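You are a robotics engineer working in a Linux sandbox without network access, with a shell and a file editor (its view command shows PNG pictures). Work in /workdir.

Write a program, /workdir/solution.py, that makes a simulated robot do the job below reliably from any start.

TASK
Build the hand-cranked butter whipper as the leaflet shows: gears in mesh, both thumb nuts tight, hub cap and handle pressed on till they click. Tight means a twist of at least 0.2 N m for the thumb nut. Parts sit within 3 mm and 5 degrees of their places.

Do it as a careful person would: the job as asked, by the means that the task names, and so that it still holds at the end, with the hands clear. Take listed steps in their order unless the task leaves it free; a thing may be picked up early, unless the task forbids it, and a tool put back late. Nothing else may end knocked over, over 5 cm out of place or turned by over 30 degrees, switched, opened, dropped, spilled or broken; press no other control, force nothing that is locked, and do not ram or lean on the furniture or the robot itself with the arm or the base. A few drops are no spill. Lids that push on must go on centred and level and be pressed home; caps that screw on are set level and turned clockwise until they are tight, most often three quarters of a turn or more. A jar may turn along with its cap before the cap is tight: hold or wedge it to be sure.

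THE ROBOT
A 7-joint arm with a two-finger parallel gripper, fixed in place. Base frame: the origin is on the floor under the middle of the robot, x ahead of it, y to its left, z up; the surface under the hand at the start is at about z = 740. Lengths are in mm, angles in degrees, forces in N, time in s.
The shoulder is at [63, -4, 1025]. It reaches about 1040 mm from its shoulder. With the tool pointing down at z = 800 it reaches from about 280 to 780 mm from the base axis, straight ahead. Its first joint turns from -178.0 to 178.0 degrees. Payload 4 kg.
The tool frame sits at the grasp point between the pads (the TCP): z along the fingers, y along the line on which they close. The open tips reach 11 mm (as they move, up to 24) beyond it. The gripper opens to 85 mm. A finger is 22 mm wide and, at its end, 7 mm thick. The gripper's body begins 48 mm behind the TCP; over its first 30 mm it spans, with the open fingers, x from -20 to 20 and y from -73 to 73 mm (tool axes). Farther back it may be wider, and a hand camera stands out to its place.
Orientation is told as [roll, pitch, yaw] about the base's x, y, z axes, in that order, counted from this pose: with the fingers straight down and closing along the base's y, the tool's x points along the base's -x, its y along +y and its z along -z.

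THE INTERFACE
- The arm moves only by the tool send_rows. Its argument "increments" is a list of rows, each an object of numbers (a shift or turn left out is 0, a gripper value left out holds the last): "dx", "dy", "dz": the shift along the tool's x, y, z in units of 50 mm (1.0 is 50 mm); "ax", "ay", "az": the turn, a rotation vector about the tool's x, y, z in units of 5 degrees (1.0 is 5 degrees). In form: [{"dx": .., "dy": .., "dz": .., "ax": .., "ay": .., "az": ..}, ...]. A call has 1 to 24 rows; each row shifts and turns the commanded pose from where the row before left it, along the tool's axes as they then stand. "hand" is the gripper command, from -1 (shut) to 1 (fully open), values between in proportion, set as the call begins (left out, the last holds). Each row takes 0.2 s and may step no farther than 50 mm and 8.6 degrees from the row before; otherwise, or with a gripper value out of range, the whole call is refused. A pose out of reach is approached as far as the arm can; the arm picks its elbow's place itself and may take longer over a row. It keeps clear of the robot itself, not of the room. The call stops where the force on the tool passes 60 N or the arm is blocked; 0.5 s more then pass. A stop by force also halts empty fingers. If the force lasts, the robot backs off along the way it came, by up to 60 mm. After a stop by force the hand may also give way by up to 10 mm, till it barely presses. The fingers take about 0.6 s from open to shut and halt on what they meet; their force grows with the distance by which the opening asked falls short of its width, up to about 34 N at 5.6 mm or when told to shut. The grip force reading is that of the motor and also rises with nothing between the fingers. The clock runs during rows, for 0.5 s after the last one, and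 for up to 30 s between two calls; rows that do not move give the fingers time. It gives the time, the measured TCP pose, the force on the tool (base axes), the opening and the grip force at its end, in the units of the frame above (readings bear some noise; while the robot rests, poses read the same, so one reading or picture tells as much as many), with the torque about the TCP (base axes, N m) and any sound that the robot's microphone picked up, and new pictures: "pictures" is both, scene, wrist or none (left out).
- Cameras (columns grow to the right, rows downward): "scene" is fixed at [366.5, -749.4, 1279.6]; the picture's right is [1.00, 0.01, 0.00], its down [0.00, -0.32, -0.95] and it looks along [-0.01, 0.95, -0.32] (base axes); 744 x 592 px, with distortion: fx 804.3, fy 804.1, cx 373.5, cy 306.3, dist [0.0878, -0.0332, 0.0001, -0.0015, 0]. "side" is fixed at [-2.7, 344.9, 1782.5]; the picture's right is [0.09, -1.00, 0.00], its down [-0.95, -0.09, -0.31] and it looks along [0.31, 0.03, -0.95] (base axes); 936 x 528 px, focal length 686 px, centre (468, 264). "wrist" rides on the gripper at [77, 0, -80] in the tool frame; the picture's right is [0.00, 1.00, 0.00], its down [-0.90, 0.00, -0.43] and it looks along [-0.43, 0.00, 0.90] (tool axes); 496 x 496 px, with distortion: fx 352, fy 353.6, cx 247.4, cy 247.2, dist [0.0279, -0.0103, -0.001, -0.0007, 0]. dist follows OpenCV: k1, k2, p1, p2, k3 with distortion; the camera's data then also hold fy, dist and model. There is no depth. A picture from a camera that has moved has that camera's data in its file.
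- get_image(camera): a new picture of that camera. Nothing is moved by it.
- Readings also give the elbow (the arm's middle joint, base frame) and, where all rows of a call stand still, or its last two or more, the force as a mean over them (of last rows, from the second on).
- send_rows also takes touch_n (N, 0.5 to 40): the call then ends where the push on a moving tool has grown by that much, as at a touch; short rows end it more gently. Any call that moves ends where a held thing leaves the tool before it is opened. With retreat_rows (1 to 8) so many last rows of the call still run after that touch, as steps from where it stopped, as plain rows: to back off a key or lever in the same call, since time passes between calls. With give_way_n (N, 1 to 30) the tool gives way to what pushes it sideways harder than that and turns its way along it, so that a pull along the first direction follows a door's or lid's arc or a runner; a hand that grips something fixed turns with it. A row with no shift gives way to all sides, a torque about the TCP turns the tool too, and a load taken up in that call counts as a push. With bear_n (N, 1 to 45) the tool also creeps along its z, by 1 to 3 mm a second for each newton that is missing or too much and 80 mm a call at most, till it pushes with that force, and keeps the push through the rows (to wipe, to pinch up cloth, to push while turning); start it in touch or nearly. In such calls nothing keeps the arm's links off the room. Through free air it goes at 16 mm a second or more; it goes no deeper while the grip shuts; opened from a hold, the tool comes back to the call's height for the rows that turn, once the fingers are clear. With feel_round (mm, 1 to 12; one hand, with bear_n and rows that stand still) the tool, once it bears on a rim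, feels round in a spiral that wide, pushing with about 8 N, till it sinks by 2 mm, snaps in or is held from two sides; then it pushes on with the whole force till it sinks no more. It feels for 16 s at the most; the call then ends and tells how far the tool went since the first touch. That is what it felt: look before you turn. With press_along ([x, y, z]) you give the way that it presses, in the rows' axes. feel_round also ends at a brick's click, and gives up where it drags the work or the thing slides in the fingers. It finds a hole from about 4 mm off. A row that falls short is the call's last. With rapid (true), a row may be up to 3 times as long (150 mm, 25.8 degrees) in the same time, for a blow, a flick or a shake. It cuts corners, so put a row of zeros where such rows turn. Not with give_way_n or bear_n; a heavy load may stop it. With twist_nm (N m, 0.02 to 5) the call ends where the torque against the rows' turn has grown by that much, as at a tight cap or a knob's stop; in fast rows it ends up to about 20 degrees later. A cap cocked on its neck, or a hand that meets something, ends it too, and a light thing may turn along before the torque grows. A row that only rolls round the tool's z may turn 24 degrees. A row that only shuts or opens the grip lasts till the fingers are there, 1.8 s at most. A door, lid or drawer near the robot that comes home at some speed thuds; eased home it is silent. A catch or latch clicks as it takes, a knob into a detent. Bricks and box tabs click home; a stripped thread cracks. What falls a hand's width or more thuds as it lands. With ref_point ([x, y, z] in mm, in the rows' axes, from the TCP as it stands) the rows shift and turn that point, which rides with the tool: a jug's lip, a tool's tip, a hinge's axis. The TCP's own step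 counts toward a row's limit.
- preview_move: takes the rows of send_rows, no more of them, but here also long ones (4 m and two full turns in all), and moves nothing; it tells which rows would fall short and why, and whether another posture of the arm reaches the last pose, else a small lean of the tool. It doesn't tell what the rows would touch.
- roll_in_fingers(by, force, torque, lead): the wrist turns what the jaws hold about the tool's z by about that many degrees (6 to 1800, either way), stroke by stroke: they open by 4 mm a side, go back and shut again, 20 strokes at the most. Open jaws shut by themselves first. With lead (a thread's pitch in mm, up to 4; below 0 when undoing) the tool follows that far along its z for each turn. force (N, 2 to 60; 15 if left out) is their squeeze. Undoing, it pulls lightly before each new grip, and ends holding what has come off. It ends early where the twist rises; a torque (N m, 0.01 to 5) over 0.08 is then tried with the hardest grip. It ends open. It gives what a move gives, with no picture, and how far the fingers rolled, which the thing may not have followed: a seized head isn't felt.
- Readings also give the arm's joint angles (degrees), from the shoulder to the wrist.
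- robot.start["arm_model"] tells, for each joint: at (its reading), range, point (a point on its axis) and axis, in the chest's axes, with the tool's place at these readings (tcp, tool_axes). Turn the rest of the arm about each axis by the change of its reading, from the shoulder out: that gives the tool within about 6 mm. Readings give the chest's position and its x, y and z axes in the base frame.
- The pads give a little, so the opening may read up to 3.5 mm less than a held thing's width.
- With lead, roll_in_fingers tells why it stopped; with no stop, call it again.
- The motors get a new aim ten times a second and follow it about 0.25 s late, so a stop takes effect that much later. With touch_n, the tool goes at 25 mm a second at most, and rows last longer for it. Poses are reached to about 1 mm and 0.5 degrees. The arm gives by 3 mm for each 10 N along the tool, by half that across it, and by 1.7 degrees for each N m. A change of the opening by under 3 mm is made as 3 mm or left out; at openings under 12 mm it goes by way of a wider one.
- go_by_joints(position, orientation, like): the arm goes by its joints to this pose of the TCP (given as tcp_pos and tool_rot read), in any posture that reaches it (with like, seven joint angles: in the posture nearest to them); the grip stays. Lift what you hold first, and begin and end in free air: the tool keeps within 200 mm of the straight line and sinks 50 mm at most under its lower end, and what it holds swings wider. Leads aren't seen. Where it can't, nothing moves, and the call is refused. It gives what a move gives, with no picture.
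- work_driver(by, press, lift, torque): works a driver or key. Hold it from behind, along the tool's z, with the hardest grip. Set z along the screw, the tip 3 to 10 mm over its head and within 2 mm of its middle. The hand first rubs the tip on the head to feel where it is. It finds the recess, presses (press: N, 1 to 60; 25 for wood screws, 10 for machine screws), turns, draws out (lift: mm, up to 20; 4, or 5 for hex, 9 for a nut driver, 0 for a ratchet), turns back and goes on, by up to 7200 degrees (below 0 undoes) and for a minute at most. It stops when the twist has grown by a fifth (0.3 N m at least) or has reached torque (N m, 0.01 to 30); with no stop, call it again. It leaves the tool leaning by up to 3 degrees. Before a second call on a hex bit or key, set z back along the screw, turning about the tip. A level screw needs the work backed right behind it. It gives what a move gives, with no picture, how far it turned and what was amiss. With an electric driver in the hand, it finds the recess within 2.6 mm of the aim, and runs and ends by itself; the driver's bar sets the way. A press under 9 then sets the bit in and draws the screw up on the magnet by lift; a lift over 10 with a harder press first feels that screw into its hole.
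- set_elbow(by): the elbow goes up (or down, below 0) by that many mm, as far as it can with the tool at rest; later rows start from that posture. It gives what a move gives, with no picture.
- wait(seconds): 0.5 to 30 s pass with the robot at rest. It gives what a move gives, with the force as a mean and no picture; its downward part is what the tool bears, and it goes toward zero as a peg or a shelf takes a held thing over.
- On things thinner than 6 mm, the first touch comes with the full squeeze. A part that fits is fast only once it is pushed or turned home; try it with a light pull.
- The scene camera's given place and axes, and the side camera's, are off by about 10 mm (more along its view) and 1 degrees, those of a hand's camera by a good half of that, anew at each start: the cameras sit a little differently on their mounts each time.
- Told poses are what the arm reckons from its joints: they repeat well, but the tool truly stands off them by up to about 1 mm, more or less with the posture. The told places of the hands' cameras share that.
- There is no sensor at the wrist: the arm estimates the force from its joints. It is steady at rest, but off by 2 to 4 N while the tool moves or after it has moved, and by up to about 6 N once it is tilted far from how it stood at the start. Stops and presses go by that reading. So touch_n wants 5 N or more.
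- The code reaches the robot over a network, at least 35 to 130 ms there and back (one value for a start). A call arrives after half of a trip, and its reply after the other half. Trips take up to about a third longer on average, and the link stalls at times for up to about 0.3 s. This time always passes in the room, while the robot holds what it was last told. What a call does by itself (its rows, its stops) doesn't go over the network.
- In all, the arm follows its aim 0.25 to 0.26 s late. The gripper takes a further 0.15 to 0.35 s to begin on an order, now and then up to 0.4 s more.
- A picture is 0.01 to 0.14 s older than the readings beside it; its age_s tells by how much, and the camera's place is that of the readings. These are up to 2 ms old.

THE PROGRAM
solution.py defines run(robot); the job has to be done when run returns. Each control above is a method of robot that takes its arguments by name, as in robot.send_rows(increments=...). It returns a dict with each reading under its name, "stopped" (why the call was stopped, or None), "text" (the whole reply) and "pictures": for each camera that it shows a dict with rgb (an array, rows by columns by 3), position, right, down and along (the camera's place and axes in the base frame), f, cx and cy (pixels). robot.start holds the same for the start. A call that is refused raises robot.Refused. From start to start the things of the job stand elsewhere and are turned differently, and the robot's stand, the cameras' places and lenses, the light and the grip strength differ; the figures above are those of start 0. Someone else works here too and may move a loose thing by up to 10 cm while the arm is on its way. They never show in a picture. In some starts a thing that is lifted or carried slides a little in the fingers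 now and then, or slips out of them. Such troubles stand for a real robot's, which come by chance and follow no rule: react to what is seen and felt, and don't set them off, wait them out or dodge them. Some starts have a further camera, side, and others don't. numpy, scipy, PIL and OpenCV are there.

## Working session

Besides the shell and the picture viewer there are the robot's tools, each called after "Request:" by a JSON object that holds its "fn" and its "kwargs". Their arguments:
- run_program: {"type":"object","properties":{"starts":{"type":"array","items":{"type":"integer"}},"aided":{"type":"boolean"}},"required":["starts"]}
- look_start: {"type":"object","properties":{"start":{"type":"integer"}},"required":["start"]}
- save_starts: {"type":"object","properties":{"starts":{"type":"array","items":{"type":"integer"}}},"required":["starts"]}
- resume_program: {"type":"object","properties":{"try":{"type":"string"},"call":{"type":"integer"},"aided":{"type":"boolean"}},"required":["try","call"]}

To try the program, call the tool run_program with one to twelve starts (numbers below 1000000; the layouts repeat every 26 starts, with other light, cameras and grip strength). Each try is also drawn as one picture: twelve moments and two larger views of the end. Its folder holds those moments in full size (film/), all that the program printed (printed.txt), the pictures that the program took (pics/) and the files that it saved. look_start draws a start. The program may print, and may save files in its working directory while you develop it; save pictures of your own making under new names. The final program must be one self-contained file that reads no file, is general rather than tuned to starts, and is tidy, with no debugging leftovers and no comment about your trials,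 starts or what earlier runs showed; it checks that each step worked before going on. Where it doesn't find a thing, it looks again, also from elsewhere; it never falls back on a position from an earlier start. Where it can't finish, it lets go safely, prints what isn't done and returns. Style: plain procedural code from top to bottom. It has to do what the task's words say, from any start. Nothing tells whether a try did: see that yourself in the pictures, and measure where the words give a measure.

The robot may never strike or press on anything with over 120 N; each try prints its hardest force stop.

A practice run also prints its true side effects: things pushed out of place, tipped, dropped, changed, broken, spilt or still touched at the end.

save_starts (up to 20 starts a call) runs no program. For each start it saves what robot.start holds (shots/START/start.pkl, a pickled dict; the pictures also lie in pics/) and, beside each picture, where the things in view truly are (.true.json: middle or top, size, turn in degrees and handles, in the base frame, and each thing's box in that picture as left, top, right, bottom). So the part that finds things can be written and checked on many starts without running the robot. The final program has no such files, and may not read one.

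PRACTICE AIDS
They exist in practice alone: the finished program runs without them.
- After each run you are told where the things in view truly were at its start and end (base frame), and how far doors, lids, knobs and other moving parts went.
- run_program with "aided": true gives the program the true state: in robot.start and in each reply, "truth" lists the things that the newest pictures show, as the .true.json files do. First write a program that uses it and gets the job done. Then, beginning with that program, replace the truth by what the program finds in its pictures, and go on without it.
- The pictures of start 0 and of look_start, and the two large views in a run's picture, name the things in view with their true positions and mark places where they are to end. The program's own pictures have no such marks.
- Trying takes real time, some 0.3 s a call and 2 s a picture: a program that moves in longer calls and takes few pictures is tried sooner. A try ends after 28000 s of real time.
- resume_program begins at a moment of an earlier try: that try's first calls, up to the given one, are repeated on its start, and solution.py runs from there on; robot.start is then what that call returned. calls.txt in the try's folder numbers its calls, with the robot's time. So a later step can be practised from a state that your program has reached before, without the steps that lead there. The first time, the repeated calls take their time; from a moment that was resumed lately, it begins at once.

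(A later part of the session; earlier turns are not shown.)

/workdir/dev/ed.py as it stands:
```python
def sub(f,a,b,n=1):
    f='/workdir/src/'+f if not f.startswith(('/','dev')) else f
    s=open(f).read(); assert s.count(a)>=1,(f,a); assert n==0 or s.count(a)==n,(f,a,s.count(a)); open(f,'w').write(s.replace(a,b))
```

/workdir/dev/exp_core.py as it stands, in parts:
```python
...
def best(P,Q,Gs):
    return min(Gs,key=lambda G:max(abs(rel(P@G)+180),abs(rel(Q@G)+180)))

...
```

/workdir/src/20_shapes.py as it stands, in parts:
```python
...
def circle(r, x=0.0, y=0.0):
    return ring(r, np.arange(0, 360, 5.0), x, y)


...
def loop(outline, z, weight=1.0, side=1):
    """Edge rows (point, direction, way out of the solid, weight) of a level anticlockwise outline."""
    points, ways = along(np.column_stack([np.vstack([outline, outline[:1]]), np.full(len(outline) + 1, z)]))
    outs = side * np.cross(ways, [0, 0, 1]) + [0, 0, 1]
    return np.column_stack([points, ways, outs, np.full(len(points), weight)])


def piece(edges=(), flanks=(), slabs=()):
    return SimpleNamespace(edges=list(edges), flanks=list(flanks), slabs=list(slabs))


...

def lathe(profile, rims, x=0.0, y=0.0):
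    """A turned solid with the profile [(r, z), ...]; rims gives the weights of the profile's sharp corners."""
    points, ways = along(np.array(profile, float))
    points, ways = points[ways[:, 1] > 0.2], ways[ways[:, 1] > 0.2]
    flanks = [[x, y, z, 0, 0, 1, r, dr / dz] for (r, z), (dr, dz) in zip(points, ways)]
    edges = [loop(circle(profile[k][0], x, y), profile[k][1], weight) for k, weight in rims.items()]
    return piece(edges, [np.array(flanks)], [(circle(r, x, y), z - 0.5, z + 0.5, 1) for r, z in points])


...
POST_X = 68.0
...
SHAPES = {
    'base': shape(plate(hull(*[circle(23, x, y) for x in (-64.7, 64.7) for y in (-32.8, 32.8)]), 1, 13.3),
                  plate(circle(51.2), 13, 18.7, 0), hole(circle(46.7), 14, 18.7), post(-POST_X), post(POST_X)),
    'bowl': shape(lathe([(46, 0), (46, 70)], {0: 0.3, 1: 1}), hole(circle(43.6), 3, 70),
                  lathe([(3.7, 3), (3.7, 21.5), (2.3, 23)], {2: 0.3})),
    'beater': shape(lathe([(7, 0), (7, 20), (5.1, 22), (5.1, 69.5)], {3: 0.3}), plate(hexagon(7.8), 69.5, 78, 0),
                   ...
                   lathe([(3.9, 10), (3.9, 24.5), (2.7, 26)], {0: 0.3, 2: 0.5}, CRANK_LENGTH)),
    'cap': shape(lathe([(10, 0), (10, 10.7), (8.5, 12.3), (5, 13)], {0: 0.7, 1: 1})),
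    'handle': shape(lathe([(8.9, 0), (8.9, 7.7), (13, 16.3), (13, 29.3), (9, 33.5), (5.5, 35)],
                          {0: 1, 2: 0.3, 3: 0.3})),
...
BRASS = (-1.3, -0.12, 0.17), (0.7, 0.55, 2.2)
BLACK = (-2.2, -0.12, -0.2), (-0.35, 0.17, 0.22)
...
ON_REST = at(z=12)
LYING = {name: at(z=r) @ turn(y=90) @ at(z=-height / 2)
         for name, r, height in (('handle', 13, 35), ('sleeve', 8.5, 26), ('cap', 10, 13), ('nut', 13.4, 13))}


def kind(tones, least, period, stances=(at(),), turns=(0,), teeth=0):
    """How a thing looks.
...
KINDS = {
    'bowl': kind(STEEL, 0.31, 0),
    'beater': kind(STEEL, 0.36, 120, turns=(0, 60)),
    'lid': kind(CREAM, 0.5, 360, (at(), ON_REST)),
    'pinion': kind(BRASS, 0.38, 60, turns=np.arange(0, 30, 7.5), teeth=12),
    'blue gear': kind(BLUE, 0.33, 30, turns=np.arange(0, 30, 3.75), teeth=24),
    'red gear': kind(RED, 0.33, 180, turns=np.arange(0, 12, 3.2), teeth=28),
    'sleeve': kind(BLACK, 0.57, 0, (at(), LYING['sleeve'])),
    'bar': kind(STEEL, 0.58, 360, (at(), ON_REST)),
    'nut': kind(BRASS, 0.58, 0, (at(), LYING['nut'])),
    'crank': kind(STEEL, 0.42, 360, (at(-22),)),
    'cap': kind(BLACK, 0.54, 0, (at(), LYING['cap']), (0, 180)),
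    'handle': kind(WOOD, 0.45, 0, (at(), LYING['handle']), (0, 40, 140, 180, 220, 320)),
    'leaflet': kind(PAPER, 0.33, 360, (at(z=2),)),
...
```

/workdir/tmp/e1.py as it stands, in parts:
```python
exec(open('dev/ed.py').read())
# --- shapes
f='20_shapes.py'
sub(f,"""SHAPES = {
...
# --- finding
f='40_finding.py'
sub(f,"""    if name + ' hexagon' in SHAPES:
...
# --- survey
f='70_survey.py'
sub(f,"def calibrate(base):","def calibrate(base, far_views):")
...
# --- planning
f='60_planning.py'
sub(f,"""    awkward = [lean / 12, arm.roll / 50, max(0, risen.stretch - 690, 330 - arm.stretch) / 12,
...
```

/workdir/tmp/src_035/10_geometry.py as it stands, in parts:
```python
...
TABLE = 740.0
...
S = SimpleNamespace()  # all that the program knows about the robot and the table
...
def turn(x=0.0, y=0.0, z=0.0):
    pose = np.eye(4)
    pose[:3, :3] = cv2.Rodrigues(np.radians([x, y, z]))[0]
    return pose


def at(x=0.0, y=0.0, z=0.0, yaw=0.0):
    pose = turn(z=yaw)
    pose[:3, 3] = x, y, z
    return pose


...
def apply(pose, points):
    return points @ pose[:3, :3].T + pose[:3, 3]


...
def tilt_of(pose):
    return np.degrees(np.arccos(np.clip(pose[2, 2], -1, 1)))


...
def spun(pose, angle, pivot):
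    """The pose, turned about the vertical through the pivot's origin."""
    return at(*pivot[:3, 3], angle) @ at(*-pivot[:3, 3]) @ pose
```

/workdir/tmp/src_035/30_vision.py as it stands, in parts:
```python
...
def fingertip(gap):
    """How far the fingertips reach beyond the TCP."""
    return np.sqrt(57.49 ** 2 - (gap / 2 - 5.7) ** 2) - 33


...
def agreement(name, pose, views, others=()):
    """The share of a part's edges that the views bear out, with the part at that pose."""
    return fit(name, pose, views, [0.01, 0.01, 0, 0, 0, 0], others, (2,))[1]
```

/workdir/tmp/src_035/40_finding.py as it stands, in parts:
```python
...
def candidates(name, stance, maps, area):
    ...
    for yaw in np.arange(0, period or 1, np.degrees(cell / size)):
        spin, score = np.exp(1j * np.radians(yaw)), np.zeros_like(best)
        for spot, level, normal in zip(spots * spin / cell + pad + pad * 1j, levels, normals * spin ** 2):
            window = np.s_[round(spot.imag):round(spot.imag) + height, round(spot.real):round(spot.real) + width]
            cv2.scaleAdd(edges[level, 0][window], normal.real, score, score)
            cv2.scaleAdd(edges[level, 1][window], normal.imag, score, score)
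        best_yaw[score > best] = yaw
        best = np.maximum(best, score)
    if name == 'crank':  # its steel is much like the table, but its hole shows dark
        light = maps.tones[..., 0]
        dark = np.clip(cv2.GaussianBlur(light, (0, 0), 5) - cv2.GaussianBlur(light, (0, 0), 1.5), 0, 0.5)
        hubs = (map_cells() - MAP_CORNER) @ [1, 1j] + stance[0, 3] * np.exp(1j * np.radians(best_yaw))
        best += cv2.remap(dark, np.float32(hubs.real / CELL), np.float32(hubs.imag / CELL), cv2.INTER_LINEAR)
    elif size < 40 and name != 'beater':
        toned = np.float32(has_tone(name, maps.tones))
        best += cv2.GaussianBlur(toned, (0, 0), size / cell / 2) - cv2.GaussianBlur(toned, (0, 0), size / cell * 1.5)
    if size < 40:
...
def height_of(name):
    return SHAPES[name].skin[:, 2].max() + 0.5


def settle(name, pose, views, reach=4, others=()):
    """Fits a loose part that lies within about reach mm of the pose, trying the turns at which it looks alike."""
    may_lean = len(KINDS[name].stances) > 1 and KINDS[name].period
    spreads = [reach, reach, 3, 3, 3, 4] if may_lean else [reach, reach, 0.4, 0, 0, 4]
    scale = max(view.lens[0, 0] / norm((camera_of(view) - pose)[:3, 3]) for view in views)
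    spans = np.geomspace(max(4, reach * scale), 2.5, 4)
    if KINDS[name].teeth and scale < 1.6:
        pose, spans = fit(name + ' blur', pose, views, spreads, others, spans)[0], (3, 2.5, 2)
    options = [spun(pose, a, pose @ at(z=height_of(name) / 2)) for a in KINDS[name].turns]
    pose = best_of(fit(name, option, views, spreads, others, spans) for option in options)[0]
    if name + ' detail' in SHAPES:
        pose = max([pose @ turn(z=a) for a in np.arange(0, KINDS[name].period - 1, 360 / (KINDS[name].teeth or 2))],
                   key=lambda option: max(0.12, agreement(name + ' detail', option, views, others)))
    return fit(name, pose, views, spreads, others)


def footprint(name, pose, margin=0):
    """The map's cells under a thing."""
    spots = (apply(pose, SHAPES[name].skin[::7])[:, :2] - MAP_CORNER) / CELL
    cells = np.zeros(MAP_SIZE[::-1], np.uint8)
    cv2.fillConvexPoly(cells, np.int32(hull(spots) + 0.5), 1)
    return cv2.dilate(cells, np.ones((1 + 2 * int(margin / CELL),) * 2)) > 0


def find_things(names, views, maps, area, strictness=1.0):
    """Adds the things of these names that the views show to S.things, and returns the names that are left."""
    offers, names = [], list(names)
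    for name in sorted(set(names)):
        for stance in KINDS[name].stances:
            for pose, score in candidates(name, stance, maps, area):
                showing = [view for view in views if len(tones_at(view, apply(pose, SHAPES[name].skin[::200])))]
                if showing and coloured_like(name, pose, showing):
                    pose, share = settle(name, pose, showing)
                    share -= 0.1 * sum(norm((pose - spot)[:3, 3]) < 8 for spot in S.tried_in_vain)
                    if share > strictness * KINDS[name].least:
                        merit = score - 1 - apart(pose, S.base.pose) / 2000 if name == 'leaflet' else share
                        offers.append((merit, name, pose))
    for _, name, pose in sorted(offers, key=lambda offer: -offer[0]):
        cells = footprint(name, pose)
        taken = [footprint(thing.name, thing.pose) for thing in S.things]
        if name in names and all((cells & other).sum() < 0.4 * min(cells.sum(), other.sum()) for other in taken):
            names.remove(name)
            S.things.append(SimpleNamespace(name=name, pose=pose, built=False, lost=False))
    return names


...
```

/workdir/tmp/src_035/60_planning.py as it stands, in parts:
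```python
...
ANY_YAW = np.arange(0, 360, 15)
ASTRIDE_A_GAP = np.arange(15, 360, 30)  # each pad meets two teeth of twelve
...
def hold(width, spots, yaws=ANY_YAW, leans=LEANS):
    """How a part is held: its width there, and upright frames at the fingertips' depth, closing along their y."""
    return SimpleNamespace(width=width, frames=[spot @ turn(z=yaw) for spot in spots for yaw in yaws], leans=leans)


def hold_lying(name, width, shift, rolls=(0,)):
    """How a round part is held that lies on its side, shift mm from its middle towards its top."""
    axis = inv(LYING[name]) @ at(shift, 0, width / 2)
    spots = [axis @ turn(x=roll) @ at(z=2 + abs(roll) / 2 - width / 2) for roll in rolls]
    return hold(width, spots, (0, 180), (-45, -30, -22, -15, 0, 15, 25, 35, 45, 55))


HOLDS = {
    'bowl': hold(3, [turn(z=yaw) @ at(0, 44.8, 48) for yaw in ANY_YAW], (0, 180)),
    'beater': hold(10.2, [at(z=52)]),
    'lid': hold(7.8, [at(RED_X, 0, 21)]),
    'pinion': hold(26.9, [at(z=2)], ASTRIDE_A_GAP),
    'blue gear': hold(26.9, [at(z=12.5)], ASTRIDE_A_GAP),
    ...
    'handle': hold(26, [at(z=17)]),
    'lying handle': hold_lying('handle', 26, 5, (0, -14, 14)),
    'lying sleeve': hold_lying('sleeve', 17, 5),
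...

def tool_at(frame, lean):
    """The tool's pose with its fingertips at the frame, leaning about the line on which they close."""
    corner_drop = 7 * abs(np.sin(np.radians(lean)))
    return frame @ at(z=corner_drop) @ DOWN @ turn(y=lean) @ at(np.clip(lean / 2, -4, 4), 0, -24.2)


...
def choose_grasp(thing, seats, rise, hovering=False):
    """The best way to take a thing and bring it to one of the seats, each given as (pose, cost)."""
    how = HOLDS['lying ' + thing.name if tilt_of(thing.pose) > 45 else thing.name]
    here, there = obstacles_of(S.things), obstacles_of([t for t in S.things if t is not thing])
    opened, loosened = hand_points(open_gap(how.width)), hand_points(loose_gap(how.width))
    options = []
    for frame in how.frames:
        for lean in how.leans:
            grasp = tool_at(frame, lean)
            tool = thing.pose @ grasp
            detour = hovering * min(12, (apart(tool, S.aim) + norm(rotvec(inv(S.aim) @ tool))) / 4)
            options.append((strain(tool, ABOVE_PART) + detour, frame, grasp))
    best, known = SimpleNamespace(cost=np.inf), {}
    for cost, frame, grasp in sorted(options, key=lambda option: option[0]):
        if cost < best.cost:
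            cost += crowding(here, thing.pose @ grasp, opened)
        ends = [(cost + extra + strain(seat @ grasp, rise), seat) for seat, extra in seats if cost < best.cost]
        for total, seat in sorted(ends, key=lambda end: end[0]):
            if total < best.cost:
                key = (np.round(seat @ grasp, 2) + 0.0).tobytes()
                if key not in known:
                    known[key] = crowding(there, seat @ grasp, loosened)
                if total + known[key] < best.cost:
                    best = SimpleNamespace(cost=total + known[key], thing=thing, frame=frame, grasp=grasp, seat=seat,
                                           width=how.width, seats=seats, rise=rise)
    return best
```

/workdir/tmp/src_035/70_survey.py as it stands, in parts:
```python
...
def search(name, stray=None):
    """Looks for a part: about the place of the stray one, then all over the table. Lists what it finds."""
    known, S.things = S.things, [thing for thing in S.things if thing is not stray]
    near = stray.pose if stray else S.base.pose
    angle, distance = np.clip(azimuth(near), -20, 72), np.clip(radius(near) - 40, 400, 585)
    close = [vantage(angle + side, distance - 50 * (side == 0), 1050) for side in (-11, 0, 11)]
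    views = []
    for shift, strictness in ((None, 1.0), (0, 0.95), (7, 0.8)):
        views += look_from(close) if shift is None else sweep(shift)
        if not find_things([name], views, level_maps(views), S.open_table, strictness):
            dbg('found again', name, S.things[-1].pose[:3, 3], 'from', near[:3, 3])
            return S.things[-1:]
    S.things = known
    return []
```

```bash
cd /workdir && python - <<'EOF'
exec(open('dev/ed.py').read())
# ---- shapes
sub('20_shapes.py',"""LYING = {name: at(z=r) @ turn(y=90) @ at(z=-height / 2)
         for name, r, height in (('handle', 13, 35), ('sleeve', 8.5, 26), ('cap', 10, 13), ('nut', 13.4, 13))}
""","""ON_SIDE = at(z=13) @ turn(y=90) @ at(z=-17.5)  # the handle's stance

# The tilts and rolls at which a part that has fallen can come to rest.
TUMBLES = {
    'bowl': [(90, 0)],
    'beater': [(113, 8), (113, -8)],
    'lid': [(152, 126), (161, 194), (142, 316)],
    'pinion': [(90, 0)],
    'blue gear': [(90, 0), (134, 0), (180, 0)],
    'red gear': [(121, 0)],
    'sleeve': [(90, 0)],
    'nut': [(90, 0), (180, 0)],
    'crank': [(90, 86), (90, -86), (158, 126), (158, -126)],
    'cap': [(90, 0), (180, 0)],
}


def resting(name, turned):
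    \"\"\"The stance of a part that is so turned: its lowest point at z = 0, its middle over the origin.\"\"\"
    skin = apply(turned, SHAPES[name].skin)
    return at(*-skin[:, :2].mean(0), 0.5 - skin[:, 2].min()) @ turned


def tumbled_stances(name):
    return [resting(name, turn(y=tilt) @ turn(z=roll)) for tilt, roll in TUMBLES.get(name, ())]
""")
sub('20_shapes.py',"kind(BLACK, 0.57, 0, (at(), LYING['sleeve']))","kind(BLACK, 0.57, 0)")
sub('20_shapes.py',"kind(BRASS, 0.58, 0, (at(), LYING['nut']))","kind(BRASS, 0.58, 0, turns=(0, 180))")
sub('20_shapes.py',"kind(BLACK, 0.54, 0, (at(), LYING['cap']), (0, 180))","kind(BLACK, 0.54, 0, turns=(0, 180))")
sub('20_shapes.py',"(at(), LYING['handle'])","(at(), ON_SIDE)")
sub('20_shapes.py',"""{0: 0.7, 1: 1})),
    'handle'""","""{0: 0.7, 1: 1}), socket(3.7, 8)),
    'handle'""")
sub('20_shapes.py','''def lathe(''','''def socket(r, depth):
    return piece([loop(circle(r), 0, side=-1) * [1, 1, 1, 1, 1, 1, 1, 1, -1, 1]], slabs=[(circle(r), 0, depth, 0)])


def lathe(''')
# ---- finding
sub('40_finding.py',"    if name == 'crank':  # its steel","    if name == 'crank' and tilt_of(stance) < 45:  # its steel")
sub('40_finding.py',"    may_lean = len(KINDS[name].stances) > 1 and KINDS[name].period\n","    may_lean = KINDS[name].period and (len(KINDS[name].stances) > 1 or tilt_of(pose) > 45)\n")
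sub('40_finding.py',"    options = [spun(pose, a, pose @ at(z=height_of(name) / 2)) for a in KINDS[name].turns]\n",
"""    middle = pose @ at(z=height_of(name) / 2)
    options = [pose @ turn(z=a) if KINDS[name].period else spun(pose, a, middle) for a in KINDS[name].turns]
""")
sub('40_finding.py','''def find_things(names, views, maps, area, strictness=1.0):''','''def overlapping(name, pose, thing):
    cells, others = footprint(name, pose), footprint(thing.name, thing.pose)
    return (cells & others).sum() > 0.4 * min(cells.sum(), others.sum())


def still_there(thing, views):
    return thing.built or agreement(thing.name, thing.pose, views) > 0.5 * KINDS[thing.name].least


def find_things(names, views, maps, area, strictness=1.0, tumbled=False):''')
sub('40_finding.py',"        for stance in KINDS[name].stances:\n            for pose, score","        for stance in [*KINDS[name].stances, *tumbled_stances(name) * tumbled]:\n            for pose, score")
sub('40_finding.py',"""        cells = footprint(name, pose)
        taken = [footprint(thing.name, thing.pose) for thing in S.things]
        if name in names and all((cells & other).sum() < 0.4 * min(cells.sum(), other.sum()) for other in taken):
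            names.remove(name)
""","""        rivals = [thing for thing in S.things if overlapping(name, pose, thing)]
        if name in names and not any(still_there(thing, views) for thing in rivals):
            for thing in rivals:
                thing.lost = True
            names.remove(name)
""")
sub('70_survey.py',"S.open_table, strictness):","S.open_table, strictness, tumbled=True):")
# ---- planning
sub('60_planning.py','''def hold_lying(name, width, shift, rolls=(0,)):
    """How a round part is held that lies on its side, shift mm from its middle towards its top."""
    axis = inv(LYING[name]) @ at(shift, 0, width / 2)
    spots = [axis @ turn(x=roll) @ at(z=2 + abs(roll) / 2 - width / 2) for roll in rolls]
    return hold(width, spots, (0, 180), (-45, -30, -22, -15, 0, 15, 25, 35, 45, 55))


''','')
s=open('src/60_planning.py').read()
a=s.index("    'lying handle'"); b=s.index("def tool_at(")
s=s[:a]+'''}

# Where a part that lies on its side or its head is pinched: these frames are at the middle between the pads.
PINCHES = {
    'bowl': hold(3, [turn(z=yaw) @ at(0, 44.8, 60) for yaw in ANY_YAW], (0,)),
    'beater': hold(10.2, [at(z=58)]),
    'lid': hold(26, [at(-POST_X, 0, 3), at(POST_X, 0, 3)], (0,)),
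    'pinion': hold(26.9, [at(z=5)], ASTRIDE_A_GAP),
    'blue gear': hold(50.6, [at(z=5)]),
    'red gear': hold(18, [at(z=25)]),
    'sleeve': hold(17, [at(z=16)]),
    'nut': hold(27, [at(z=8)]),
    'crank': hold(71.5, [at(22.75, 0, 5)], (90,)),
    'cap': hold(20, [at(z=6)]),
    'handle': hold(26, [at(z=22.5)]),
}


def hold_lying(thing):
    """How a part is held that is not upright: from above, across those of its pinches that lie most nearly level."""
    pinch = PINCHES[thing.name]
    slopes = [abs(np.degrees(np.arcsin((thing.pose @ frame)[2, 1]))) for frame in pinch.frames]
    spots = {}
    for frame, slope in zip(pinch.frames, slopes):
        if slope < min(slopes) + 16:
            across = thing.pose @ frame
            depth = min(11, across[2, 3] - TABLE - 2 - slope / 2) + 24 - fingertip(pinch.width)
            spot = frame @ turn(y=np.degrees(np.arctan2(across[2, 0], across[2, 2]))) @ at(z=-depth)
            spots[(np.round(np.r_[spot[:3, 3], np.outer(spot[:3, 1], spot[:3, 1])[0]], 2) + 0.0).tobytes()] = spot
    return hold(pinch.width, spots.values(), (0, 180), (-55, -45, -30, -22, -15, 0, 15, 25, 35, 45, 55))


'''+s[b:]
open('src/60_planning.py','w').write(s)
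sub('60_planning.py',"    how = HOLDS['lying ' + thing.name if tilt_of(thing.pose) > 45 else thing.name]\n","    how = hold_lying(thing) if tilt_of(thing.pose) > 45 else HOLDS[thing.name]\n")
sub('60_planning.py',"for seat, extra in seats if cost < best.cost]","for seat, extra in seats if cost + extra < best.cost]")
EOF
sed -i "s/LYING\['handle'\]/ON_SIDE/" dev/lab.py; grep -n "LYING" -r src dev tmp/*.py | head
```

```text
(no output)
```

```bash
cd /workdir && ls && wc -l src/*.py && cat dev/build.sh && ls runs | tail -30
```

```text
__pycache__
dev
pics
runs
shots
solution.py
src
start0
tmp
  102 src/10_geometry.py
  223 src/20_shapes.py
  189 src/30_vision.py
  258 src/40_finding.py
  171 src/50_motion.py
  144 src/60_planning.py
   91 src/70_survey.py
  148 src/80_taking.py
  309 src/85_setting.py
 1635 total
#!/bin/bash
# dev/build.sh [final | extra dev files...]
cd /workdir
if [ "$1" = final ]; then cat src/*.py | grep -v '^ *dbg(' > solution.py; else cat src/*.py "$@" dev/wrap.py > solution.py; fi
python -m py_compile solution.py && wc -l solution.py
031_start90
032_start106
032_start108
032_start111
032_start116
032_start117
032_start118
032_start123
032_start127
033_start102
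034_start102
035_start133
035_start136
035_start138
035_start140
035_start145
035_start146
035_start147
035_start148
036_start102
037_start102
038_start150
038_start151
038_start152
038_start153
038_start154
038_start155
038_start156
038_start157
039_start154
```

```bash
cd /workdir && diff -ru tmp/src_035 src | head -500
```

```text
diff -ru tmp/src_035/20_shapes.py src/20_shapes.py
--- tmp/src_035/20_shapes.py	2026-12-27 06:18:40.901087154 +0000
+++ src/20_shapes.py	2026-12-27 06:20:34.986380525 +0000
@@ -58,6 +58,10 @@
     return piece([loop(outline, z1, side=-1)], slabs=[(outline, z0, z1, 0)])
 
 
+def socket(r, depth):
+    return piece([loop(circle(r), 0, side=-1) * [1, 1, 1, 1, 1, 1, 1, 1, -1, 1]], slabs=[(circle(r), 0, depth, 0)])
+
+
 def lathe(profile, rims, x=0.0, y=0.0):
     """A turned solid with the profile [(r, z), ...]; rims gives the weights of the profile's sharp corners."""
     points, ways = along(np.array(profile, float))
@@ -137,10 +141,10 @@
     'sleeve': shape(lathe([(8.5, 0), (8.5, 26)], {0: 0.7, 1: 1}), hole(circle(4.3), 0, 25.3)),
     'bar': shape(plate(hull(circle(14, -POST_X), circle(14, POST_X)), 0, 6), hole(circle(9.5, RED_X), 0, 6),
                  hole(circle(4.3, -POST_X), 0, 6), hole(circle(4.3, POST_X), 0, 6)),
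-    'nut': shape(lathe([(13.4, 0), (13.4, 13)], {0: 0.5, 1: 1}), hole(circle(4.3), 0, 13)),
+    'nut': shape(lathe([(8, 0), (8, 3), (13.4, 3), (13.4, 13)], {0: 1, 2: 0.7, 3: 1}), hole(circle(4.3), 0, 13)),
     'crank': shape(plate(hull(circle(13), circle(9, CRANK_LENGTH)), 0, 10), hole(hexagon(13.3), 0, 10),
                    lathe([(3.9, 10), (3.9, 24.5), (2.7, 26)], {0: 0.3, 2: 0.5}, CRANK_LENGTH)),
-    'cap': shape(lathe([(10, 0), (10, 10.7), (8.5, 12.3), (5, 13)], {0: 0.7, 1: 1})),
+    'cap': shape(lathe([(10, 0), (10, 10.7), (8.5, 12.3), (5, 13)], {0: 0.7, 1: 1}), socket(3.7, 8)),
     'handle': shape(lathe([(8.9, 0), (8.9, 7.7), (13, 16.3), (13, 29.3), (9, 33.5), (5.5, 35)],
                           {0: 1, 2: 0.3, 3: 0.3})),
     'leaflet': board(402, 308, 31),
@@ -166,8 +170,31 @@
 PAPER = (-0.25, -0.05, 0.0), (0.7, 0.12, 0.2)
 
 ON_REST = at(z=12)
-LYING = {name: at(z=r) @ turn(y=90) @ at(z=-height / 2)
-         for name, r, height in (('handle', 13, 35), ('sleeve', 8.5, 26), ('cap', 10, 13), ('nut', 13.4, 13))}
+ON_SIDE = at(z=13) @ turn(y=90) @ at(z=-17.5)  # the handle's stance
+
+# The tilts and rolls at which a part that has fallen can come to rest.
+TUMBLES = {
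+    'bowl': [(90, 0)],
+    'beater': [(113, 8), (113, -8)],
+    'lid': [(152, 126), (161, 194), (142, 316)],
+    'pinion': [(90, 0)],
+    'blue gear': [(90, 0), (134, 0), (180, 0)],
+    'red gear': [(121, 0)],
+    'sleeve': [(90, 0)],
+    'nut': [(90, 0), (180, 0)],
+    'crank': [(90, 86), (90, -86), (158, 126), (158, -126)],
+    'cap': [(90, 0), (180, 0)],
+}
+
+
+def resting(name, turned):
+    """The stance of a part that is so turned: its lowest point at z = 0, its middle over the origin."""
+    skin = apply(turned, SHAPES[name].skin)
+    return at(*-skin[:, :2].mean(0), 0.5 - skin[:, 2].min()) @ turned
+
+
+def tumbled_stances(name):
+    return [resting(name, turn(y=tilt) @ turn(z=roll)) for tilt, roll in TUMBLES.get(name, ())]
 
 
 def kind(tones, least, period, stances=(at(),), turns=(0,), teeth=0):
@@ -186,11 +213,11 @@
     'pinion': kind(BRASS, 0.38, 60, turns=np.arange(0, 30, 7.5), teeth=12),
     'blue gear': kind(BLUE, 0.33, 30, turns=np.arange(0, 30, 3.75), teeth=24),
     'red gear': kind(RED, 0.33, 180, turns=np.arange(0, 12, 3.2), teeth=28),
-    'sleeve': kind(BLACK, 0.57, 0, (at(), LYING['sleeve'])),
+    'sleeve': kind(BLACK, 0.57, 0),
     'bar': kind(STEEL, 0.58, 360, (at(), ON_REST)),
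-    'nut': kind(BRASS, 0.58, 0, (at(), LYING['nut'])),
+    'nut': kind(BRASS, 0.58, 0, turns=(0, 180)),
     'crank': kind(STEEL, 0.42, 360, (at(-22),)),
-    'cap': kind(BLACK, 0.54, 0, (at(), LYING['cap']), (0, 180)),
-    'handle': kind(WOOD, 0.45, 0, (at(), LYING['handle']), (0, 40, 140, 180, 220, 320)),
+    'cap': kind(BLACK, 0.54, 0, turns=(0, 180)),
+    'handle': kind(WOOD, 0.45, 0, (at(), ON_SIDE), (0, 40, 140, 180, 220, 320)),
     'leaflet': kind(PAPER, 0.33, 360, (at(z=2),)),
 }
diff -ru tmp/src_035/40_finding.py src/40_finding.py
--- tmp/src_035/40_finding.py	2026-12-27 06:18:40.901138453 +0000
+++ src/40_finding.py	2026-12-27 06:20:34.987547673 +0000
@@ -157,7 +157,7 @@
             cv2.scaleAdd(edges[level, 1][window], normal.imag, score, score)
         best_yaw[score > best] = yaw
         best = np.maximum(best, score)
-    if name == 'crank':  # its steel is much like the table, but its hole shows dark
+    if name == 'crank' and tilt_of(stance) < 45:  # its steel is much like the table, but its hole shows dark
         light = maps.tones[..., 0]
         dark = np.clip(cv2.GaussianBlur(light, (0, 0), 5) - cv2.GaussianBlur(light, (0, 0), 1.5), 0, 0.5)
         hubs = (map_cells() - MAP_CORNER) @ [1, 1j] + stance[0, 3] * np.exp(1j * np.radians(best_yaw))
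@@ -182,13 +182,14 @@
 
 def settle(name, pose, views, reach=4, others=()):
     """Fits a loose part that lies within about reach mm of the pose, trying the turns at which it looks alike."""
-    may_lean = len(KINDS[name].stances) > 1 and KINDS[name].period
+    may_lean = KINDS[name].period and (len(KINDS[name].stances) > 1 or tilt_of(pose) > 45)
     spreads = [reach, reach, 3, 3, 3, 4] if may_lean else [reach, reach, 0.4, 0, 0, 4]
     scale = max(view.lens[0, 0] / norm((camera_of(view) - pose)[:3, 3]) for view in views)
     spans = np.geomspace(max(4, reach * scale), 2.5, 4)
     if KINDS[name].teeth and scale < 1.6:
         pose, spans = fit(name + ' blur', pose, views, spreads, others, spans)[0], (3, 2.5, 2)
-    options = [spun(pose, a, pose @ at(z=height_of(name) / 2)) for a in KINDS[name].turns]
+    middle = pose @ at(z=height_of(name) / 2)
+    options = [pose @ turn(z=a) if KINDS[name].period else spun(pose, a, middle) for a in KINDS[name].turns]
     pose = best_of(fit(name, option, views, spreads, others, spans) for option in options)[0]
     if name + ' detail' in SHAPES:
         pose = max([pose @ turn(z=a) for a in np.arange(0, KINDS[name].period - 1, 360 / (KINDS[name].teeth or 2))],
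@@ -204,11 +205,20 @@
     return cv2.dilate(cells, np.ones((1 + 2 * int(margin / CELL),) * 2)) > 0
 
 
-def find_things(names, views, maps, area, strictness=1.0):
+def overlapping(name, pose, thing):
+    cells, others = footprint(name, pose), footprint(thing.name, thing.pose)
+    return (cells & others).sum() > 0.4 * min(cells.sum(), others.sum())
+
+
+def still_there(thing, views):
+    return thing.built or agreement(thing.name, thing.pose, views) > 0.5 * KINDS[thing.name].least
+
+
+def find_things(names, views, maps, area, strictness=1.0, tumbled=False):
     """Adds the things of these names that the views show to S.things, and returns the names that are left."""
     offers, names = [], list(names)
     for name in sorted(set(names)):
-        for stance in KINDS[name].stances:
+        for stance in [*KINDS[name].stances, *tumbled_stances(name) * tumbled]:
             for pose, score in candidates(name, stance, maps, area):
                 showing = [view for view in views if len(tones_at(view, apply(pose, SHAPES[name].skin[::200])))]
                 if showing and coloured_like(name, pose, showing):
@@ -218,9 +228,10 @@
                         merit = score - 1 - apart(pose, S.base.pose) / 2000 if name == 'leaflet' else share
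                         offers.append((merit, name, pose))
     for _, name, pose in sorted(offers, key=lambda offer: -offer[0]):
-        cells = footprint(name, pose)
-        taken = [footprint(thing.name, thing.pose) for thing in S.things]
-        if name in names and all((cells & other).sum() < 0.4 * min(cells.sum(), other.sum()) for other in taken):
+        rivals = [thing for thing in S.things if overlapping(name, pose, thing)]
+        if name in names and not any(still_there(thing, views) for thing in rivals):
+            for thing in rivals:
+                thing.lost = True
             names.remove(name)
             S.things.append(SimpleNamespace(name=name, pose=pose, built=False, lost=False))
     return names
diff -ru tmp/src_035/60_planning.py src/60_planning.py
--- tmp/src_035/60_planning.py	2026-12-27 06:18:40.901163989 +0000
+++ src/60_planning.py	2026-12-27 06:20:34.988312505 +0000
@@ -31,13 +31,6 @@
     return SimpleNamespace(width=width, frames=[spot @ turn(z=yaw) for spot in spots for yaw in yaws], leans=leans)
 
 
-def hold_lying(name, width, shift, rolls=(0,)):
-    """How a round part is held that lies on its side, shift mm from its middle towards its top."""
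-    axis = inv(LYING[name]) @ at(shift, 0, width / 2)
-    spots = [axis @ turn(x=roll) @ at(z=2 + abs(roll) / 2 - width / 2) for roll in rolls]
-    return hold(width, spots, (0, 180), (-45, -30, -22, -15, 0, 15, 25, 35, 45, 55))
-
-
 HOLDS = {
     'bowl': hold(3, [turn(z=yaw) @ at(0, 44.8, 48) for yaw in ANY_YAW], (0, 180)),
     'beater': hold(10.2, [at(z=52)]),
@@ -51,12 +44,37 @@
     'crank': hold(28, [at(z=1.5)], (0, 180)),
     'cap': hold(20, [at(z=2)]),
     'handle': hold(26, [at(z=17)]),
-    'lying handle': hold_lying('handle', 26, 5, (0, -14, 14)),
-    'lying sleeve': hold_lying('sleeve', 17, 5),
-    'lying cap': hold_lying('cap', 20, 2),
-    'lying nut': hold_lying('nut', 27, 2),
 }
 
+# Where a part that lies on its side or its head is pinched: these frames are at the middle between the pads.
+PINCHES = {
+    'bowl': hold(3, [turn(z=yaw) @ at(0, 44.8, 60) for yaw in ANY_YAW], (0,)),
+    'beater': hold(10.2, [at(z=58)]),
+    'lid': hold(26, [at(-POST_X, 0, 3), at(POST_X, 0, 3)], (0,)),
+    'pinion': hold(26.9, [at(z=5)], ASTRIDE_A_GAP),
+    'blue gear': hold(50.6, [at(z=5)]),
+    'red gear': hold(18, [at(z=25)]),
+    'sleeve': hold(17, [at(z=16)]),
+    'nut': hold(27, [at(z=8)]),
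+    'crank': hold(71.5, [at(22.75, 0, 5)], (90,)),
+    'cap': hold(20, [at(z=6)]),
+    'handle': hold(26, [at(z=22.5)]),
+}
+
+
+def hold_lying(thing):
+    """How a part is held that is not upright: from above, across those of its pinches that lie most nearly level."""
+    pinch = PINCHES[thing.name]
+    slopes = [abs(np.degrees(np.arcsin((thing.pose @ frame)[2, 1]))) for frame in pinch.frames]
+    spots = {}
+    for frame, slope in zip(pinch.frames, slopes):
+        if slope < min(slopes) + 16:
+            across = thing.pose @ frame
+            depth = min(11, across[2, 3] - TABLE - 2 - slope / 2) + 24 - fingertip(pinch.width)
+            spot = frame @ turn(y=np.degrees(np.arctan2(across[2, 0], across[2, 2]))) @ at(z=-depth)
+            spots[(np.round(np.r_[spot[:3, 3], np.outer(spot[:3, 1], spot[:3, 1])[0]], 2) + 0.0).tobytes()] = spot
+    return hold(pinch.width, spots.values(), (0, 180), (-55, -45, -30, -22, -15, 0, 15, 25, 35, 45, 55))
+
 
 def tool_at(frame, lean):
     """The tool's pose with its fingertips at the frame, leaning about the line on which they close."""
@@ -100,7 +118,7 @@
 
 def choose_grasp(thing, seats, rise, hovering=False):
     """The best way to take a thing and bring it to one of the seats, each given as (pose, cost)."""
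-    how = HOLDS['lying ' + thing.name if tilt_of(thing.pose) > 45 else thing.name]
+    how = hold_lying(thing) if tilt_of(thing.pose) > 45 else HOLDS[thing.name]
     here, there = obstacles_of(S.things), obstacles_of([t for t in S.things if t is not thing])
     opened, loosened = hand_points(open_gap(how.width)), hand_points(loose_gap(how.width))
     options = []
@@ -114,7 +132,7 @@
     for cost, frame, grasp in sorted(options, key=lambda option: option[0]):
         if cost < best.cost:
             cost += crowding(here, thing.pose @ grasp, opened)
-        ends = [(cost + extra + strain(seat @ grasp, rise), seat) for seat, extra in seats if cost < best.cost]
+        ends = [(cost + extra + strain(seat @ grasp, rise), seat) for seat, extra in seats if cost + extra < best.cost]
         for total, seat in sorted(ends, key=lambda end: end[0]):
             if total < best.cost:
                 key = (np.round(seat @ grasp, 2) + 0.0).tobytes()
diff -ru tmp/src_035/70_survey.py src/70_survey.py
--- tmp/src_035/70_survey.py	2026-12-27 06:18:40.901185408 +0000
+++ src/70_survey.py	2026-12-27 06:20:34.987764729 +0000
@@ -84,7 +84,7 @@
     views = []
     for shift, strictness in ((None, 1.0), (0, 0.95), (7, 0.8)):
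         views += look_from(close) if shift is None else sweep(shift)
-        if not find_things([name], views, level_maps(views), S.open_table, strictness):
+        if not find_things([name], views, level_maps(views), S.open_table, strictness, tumbled=True):
             dbg('found again', name, S.things[-1].pose[:3, 3], 'from', near[:3, 3])
             return S.things[-1:]
     S.things = known
```

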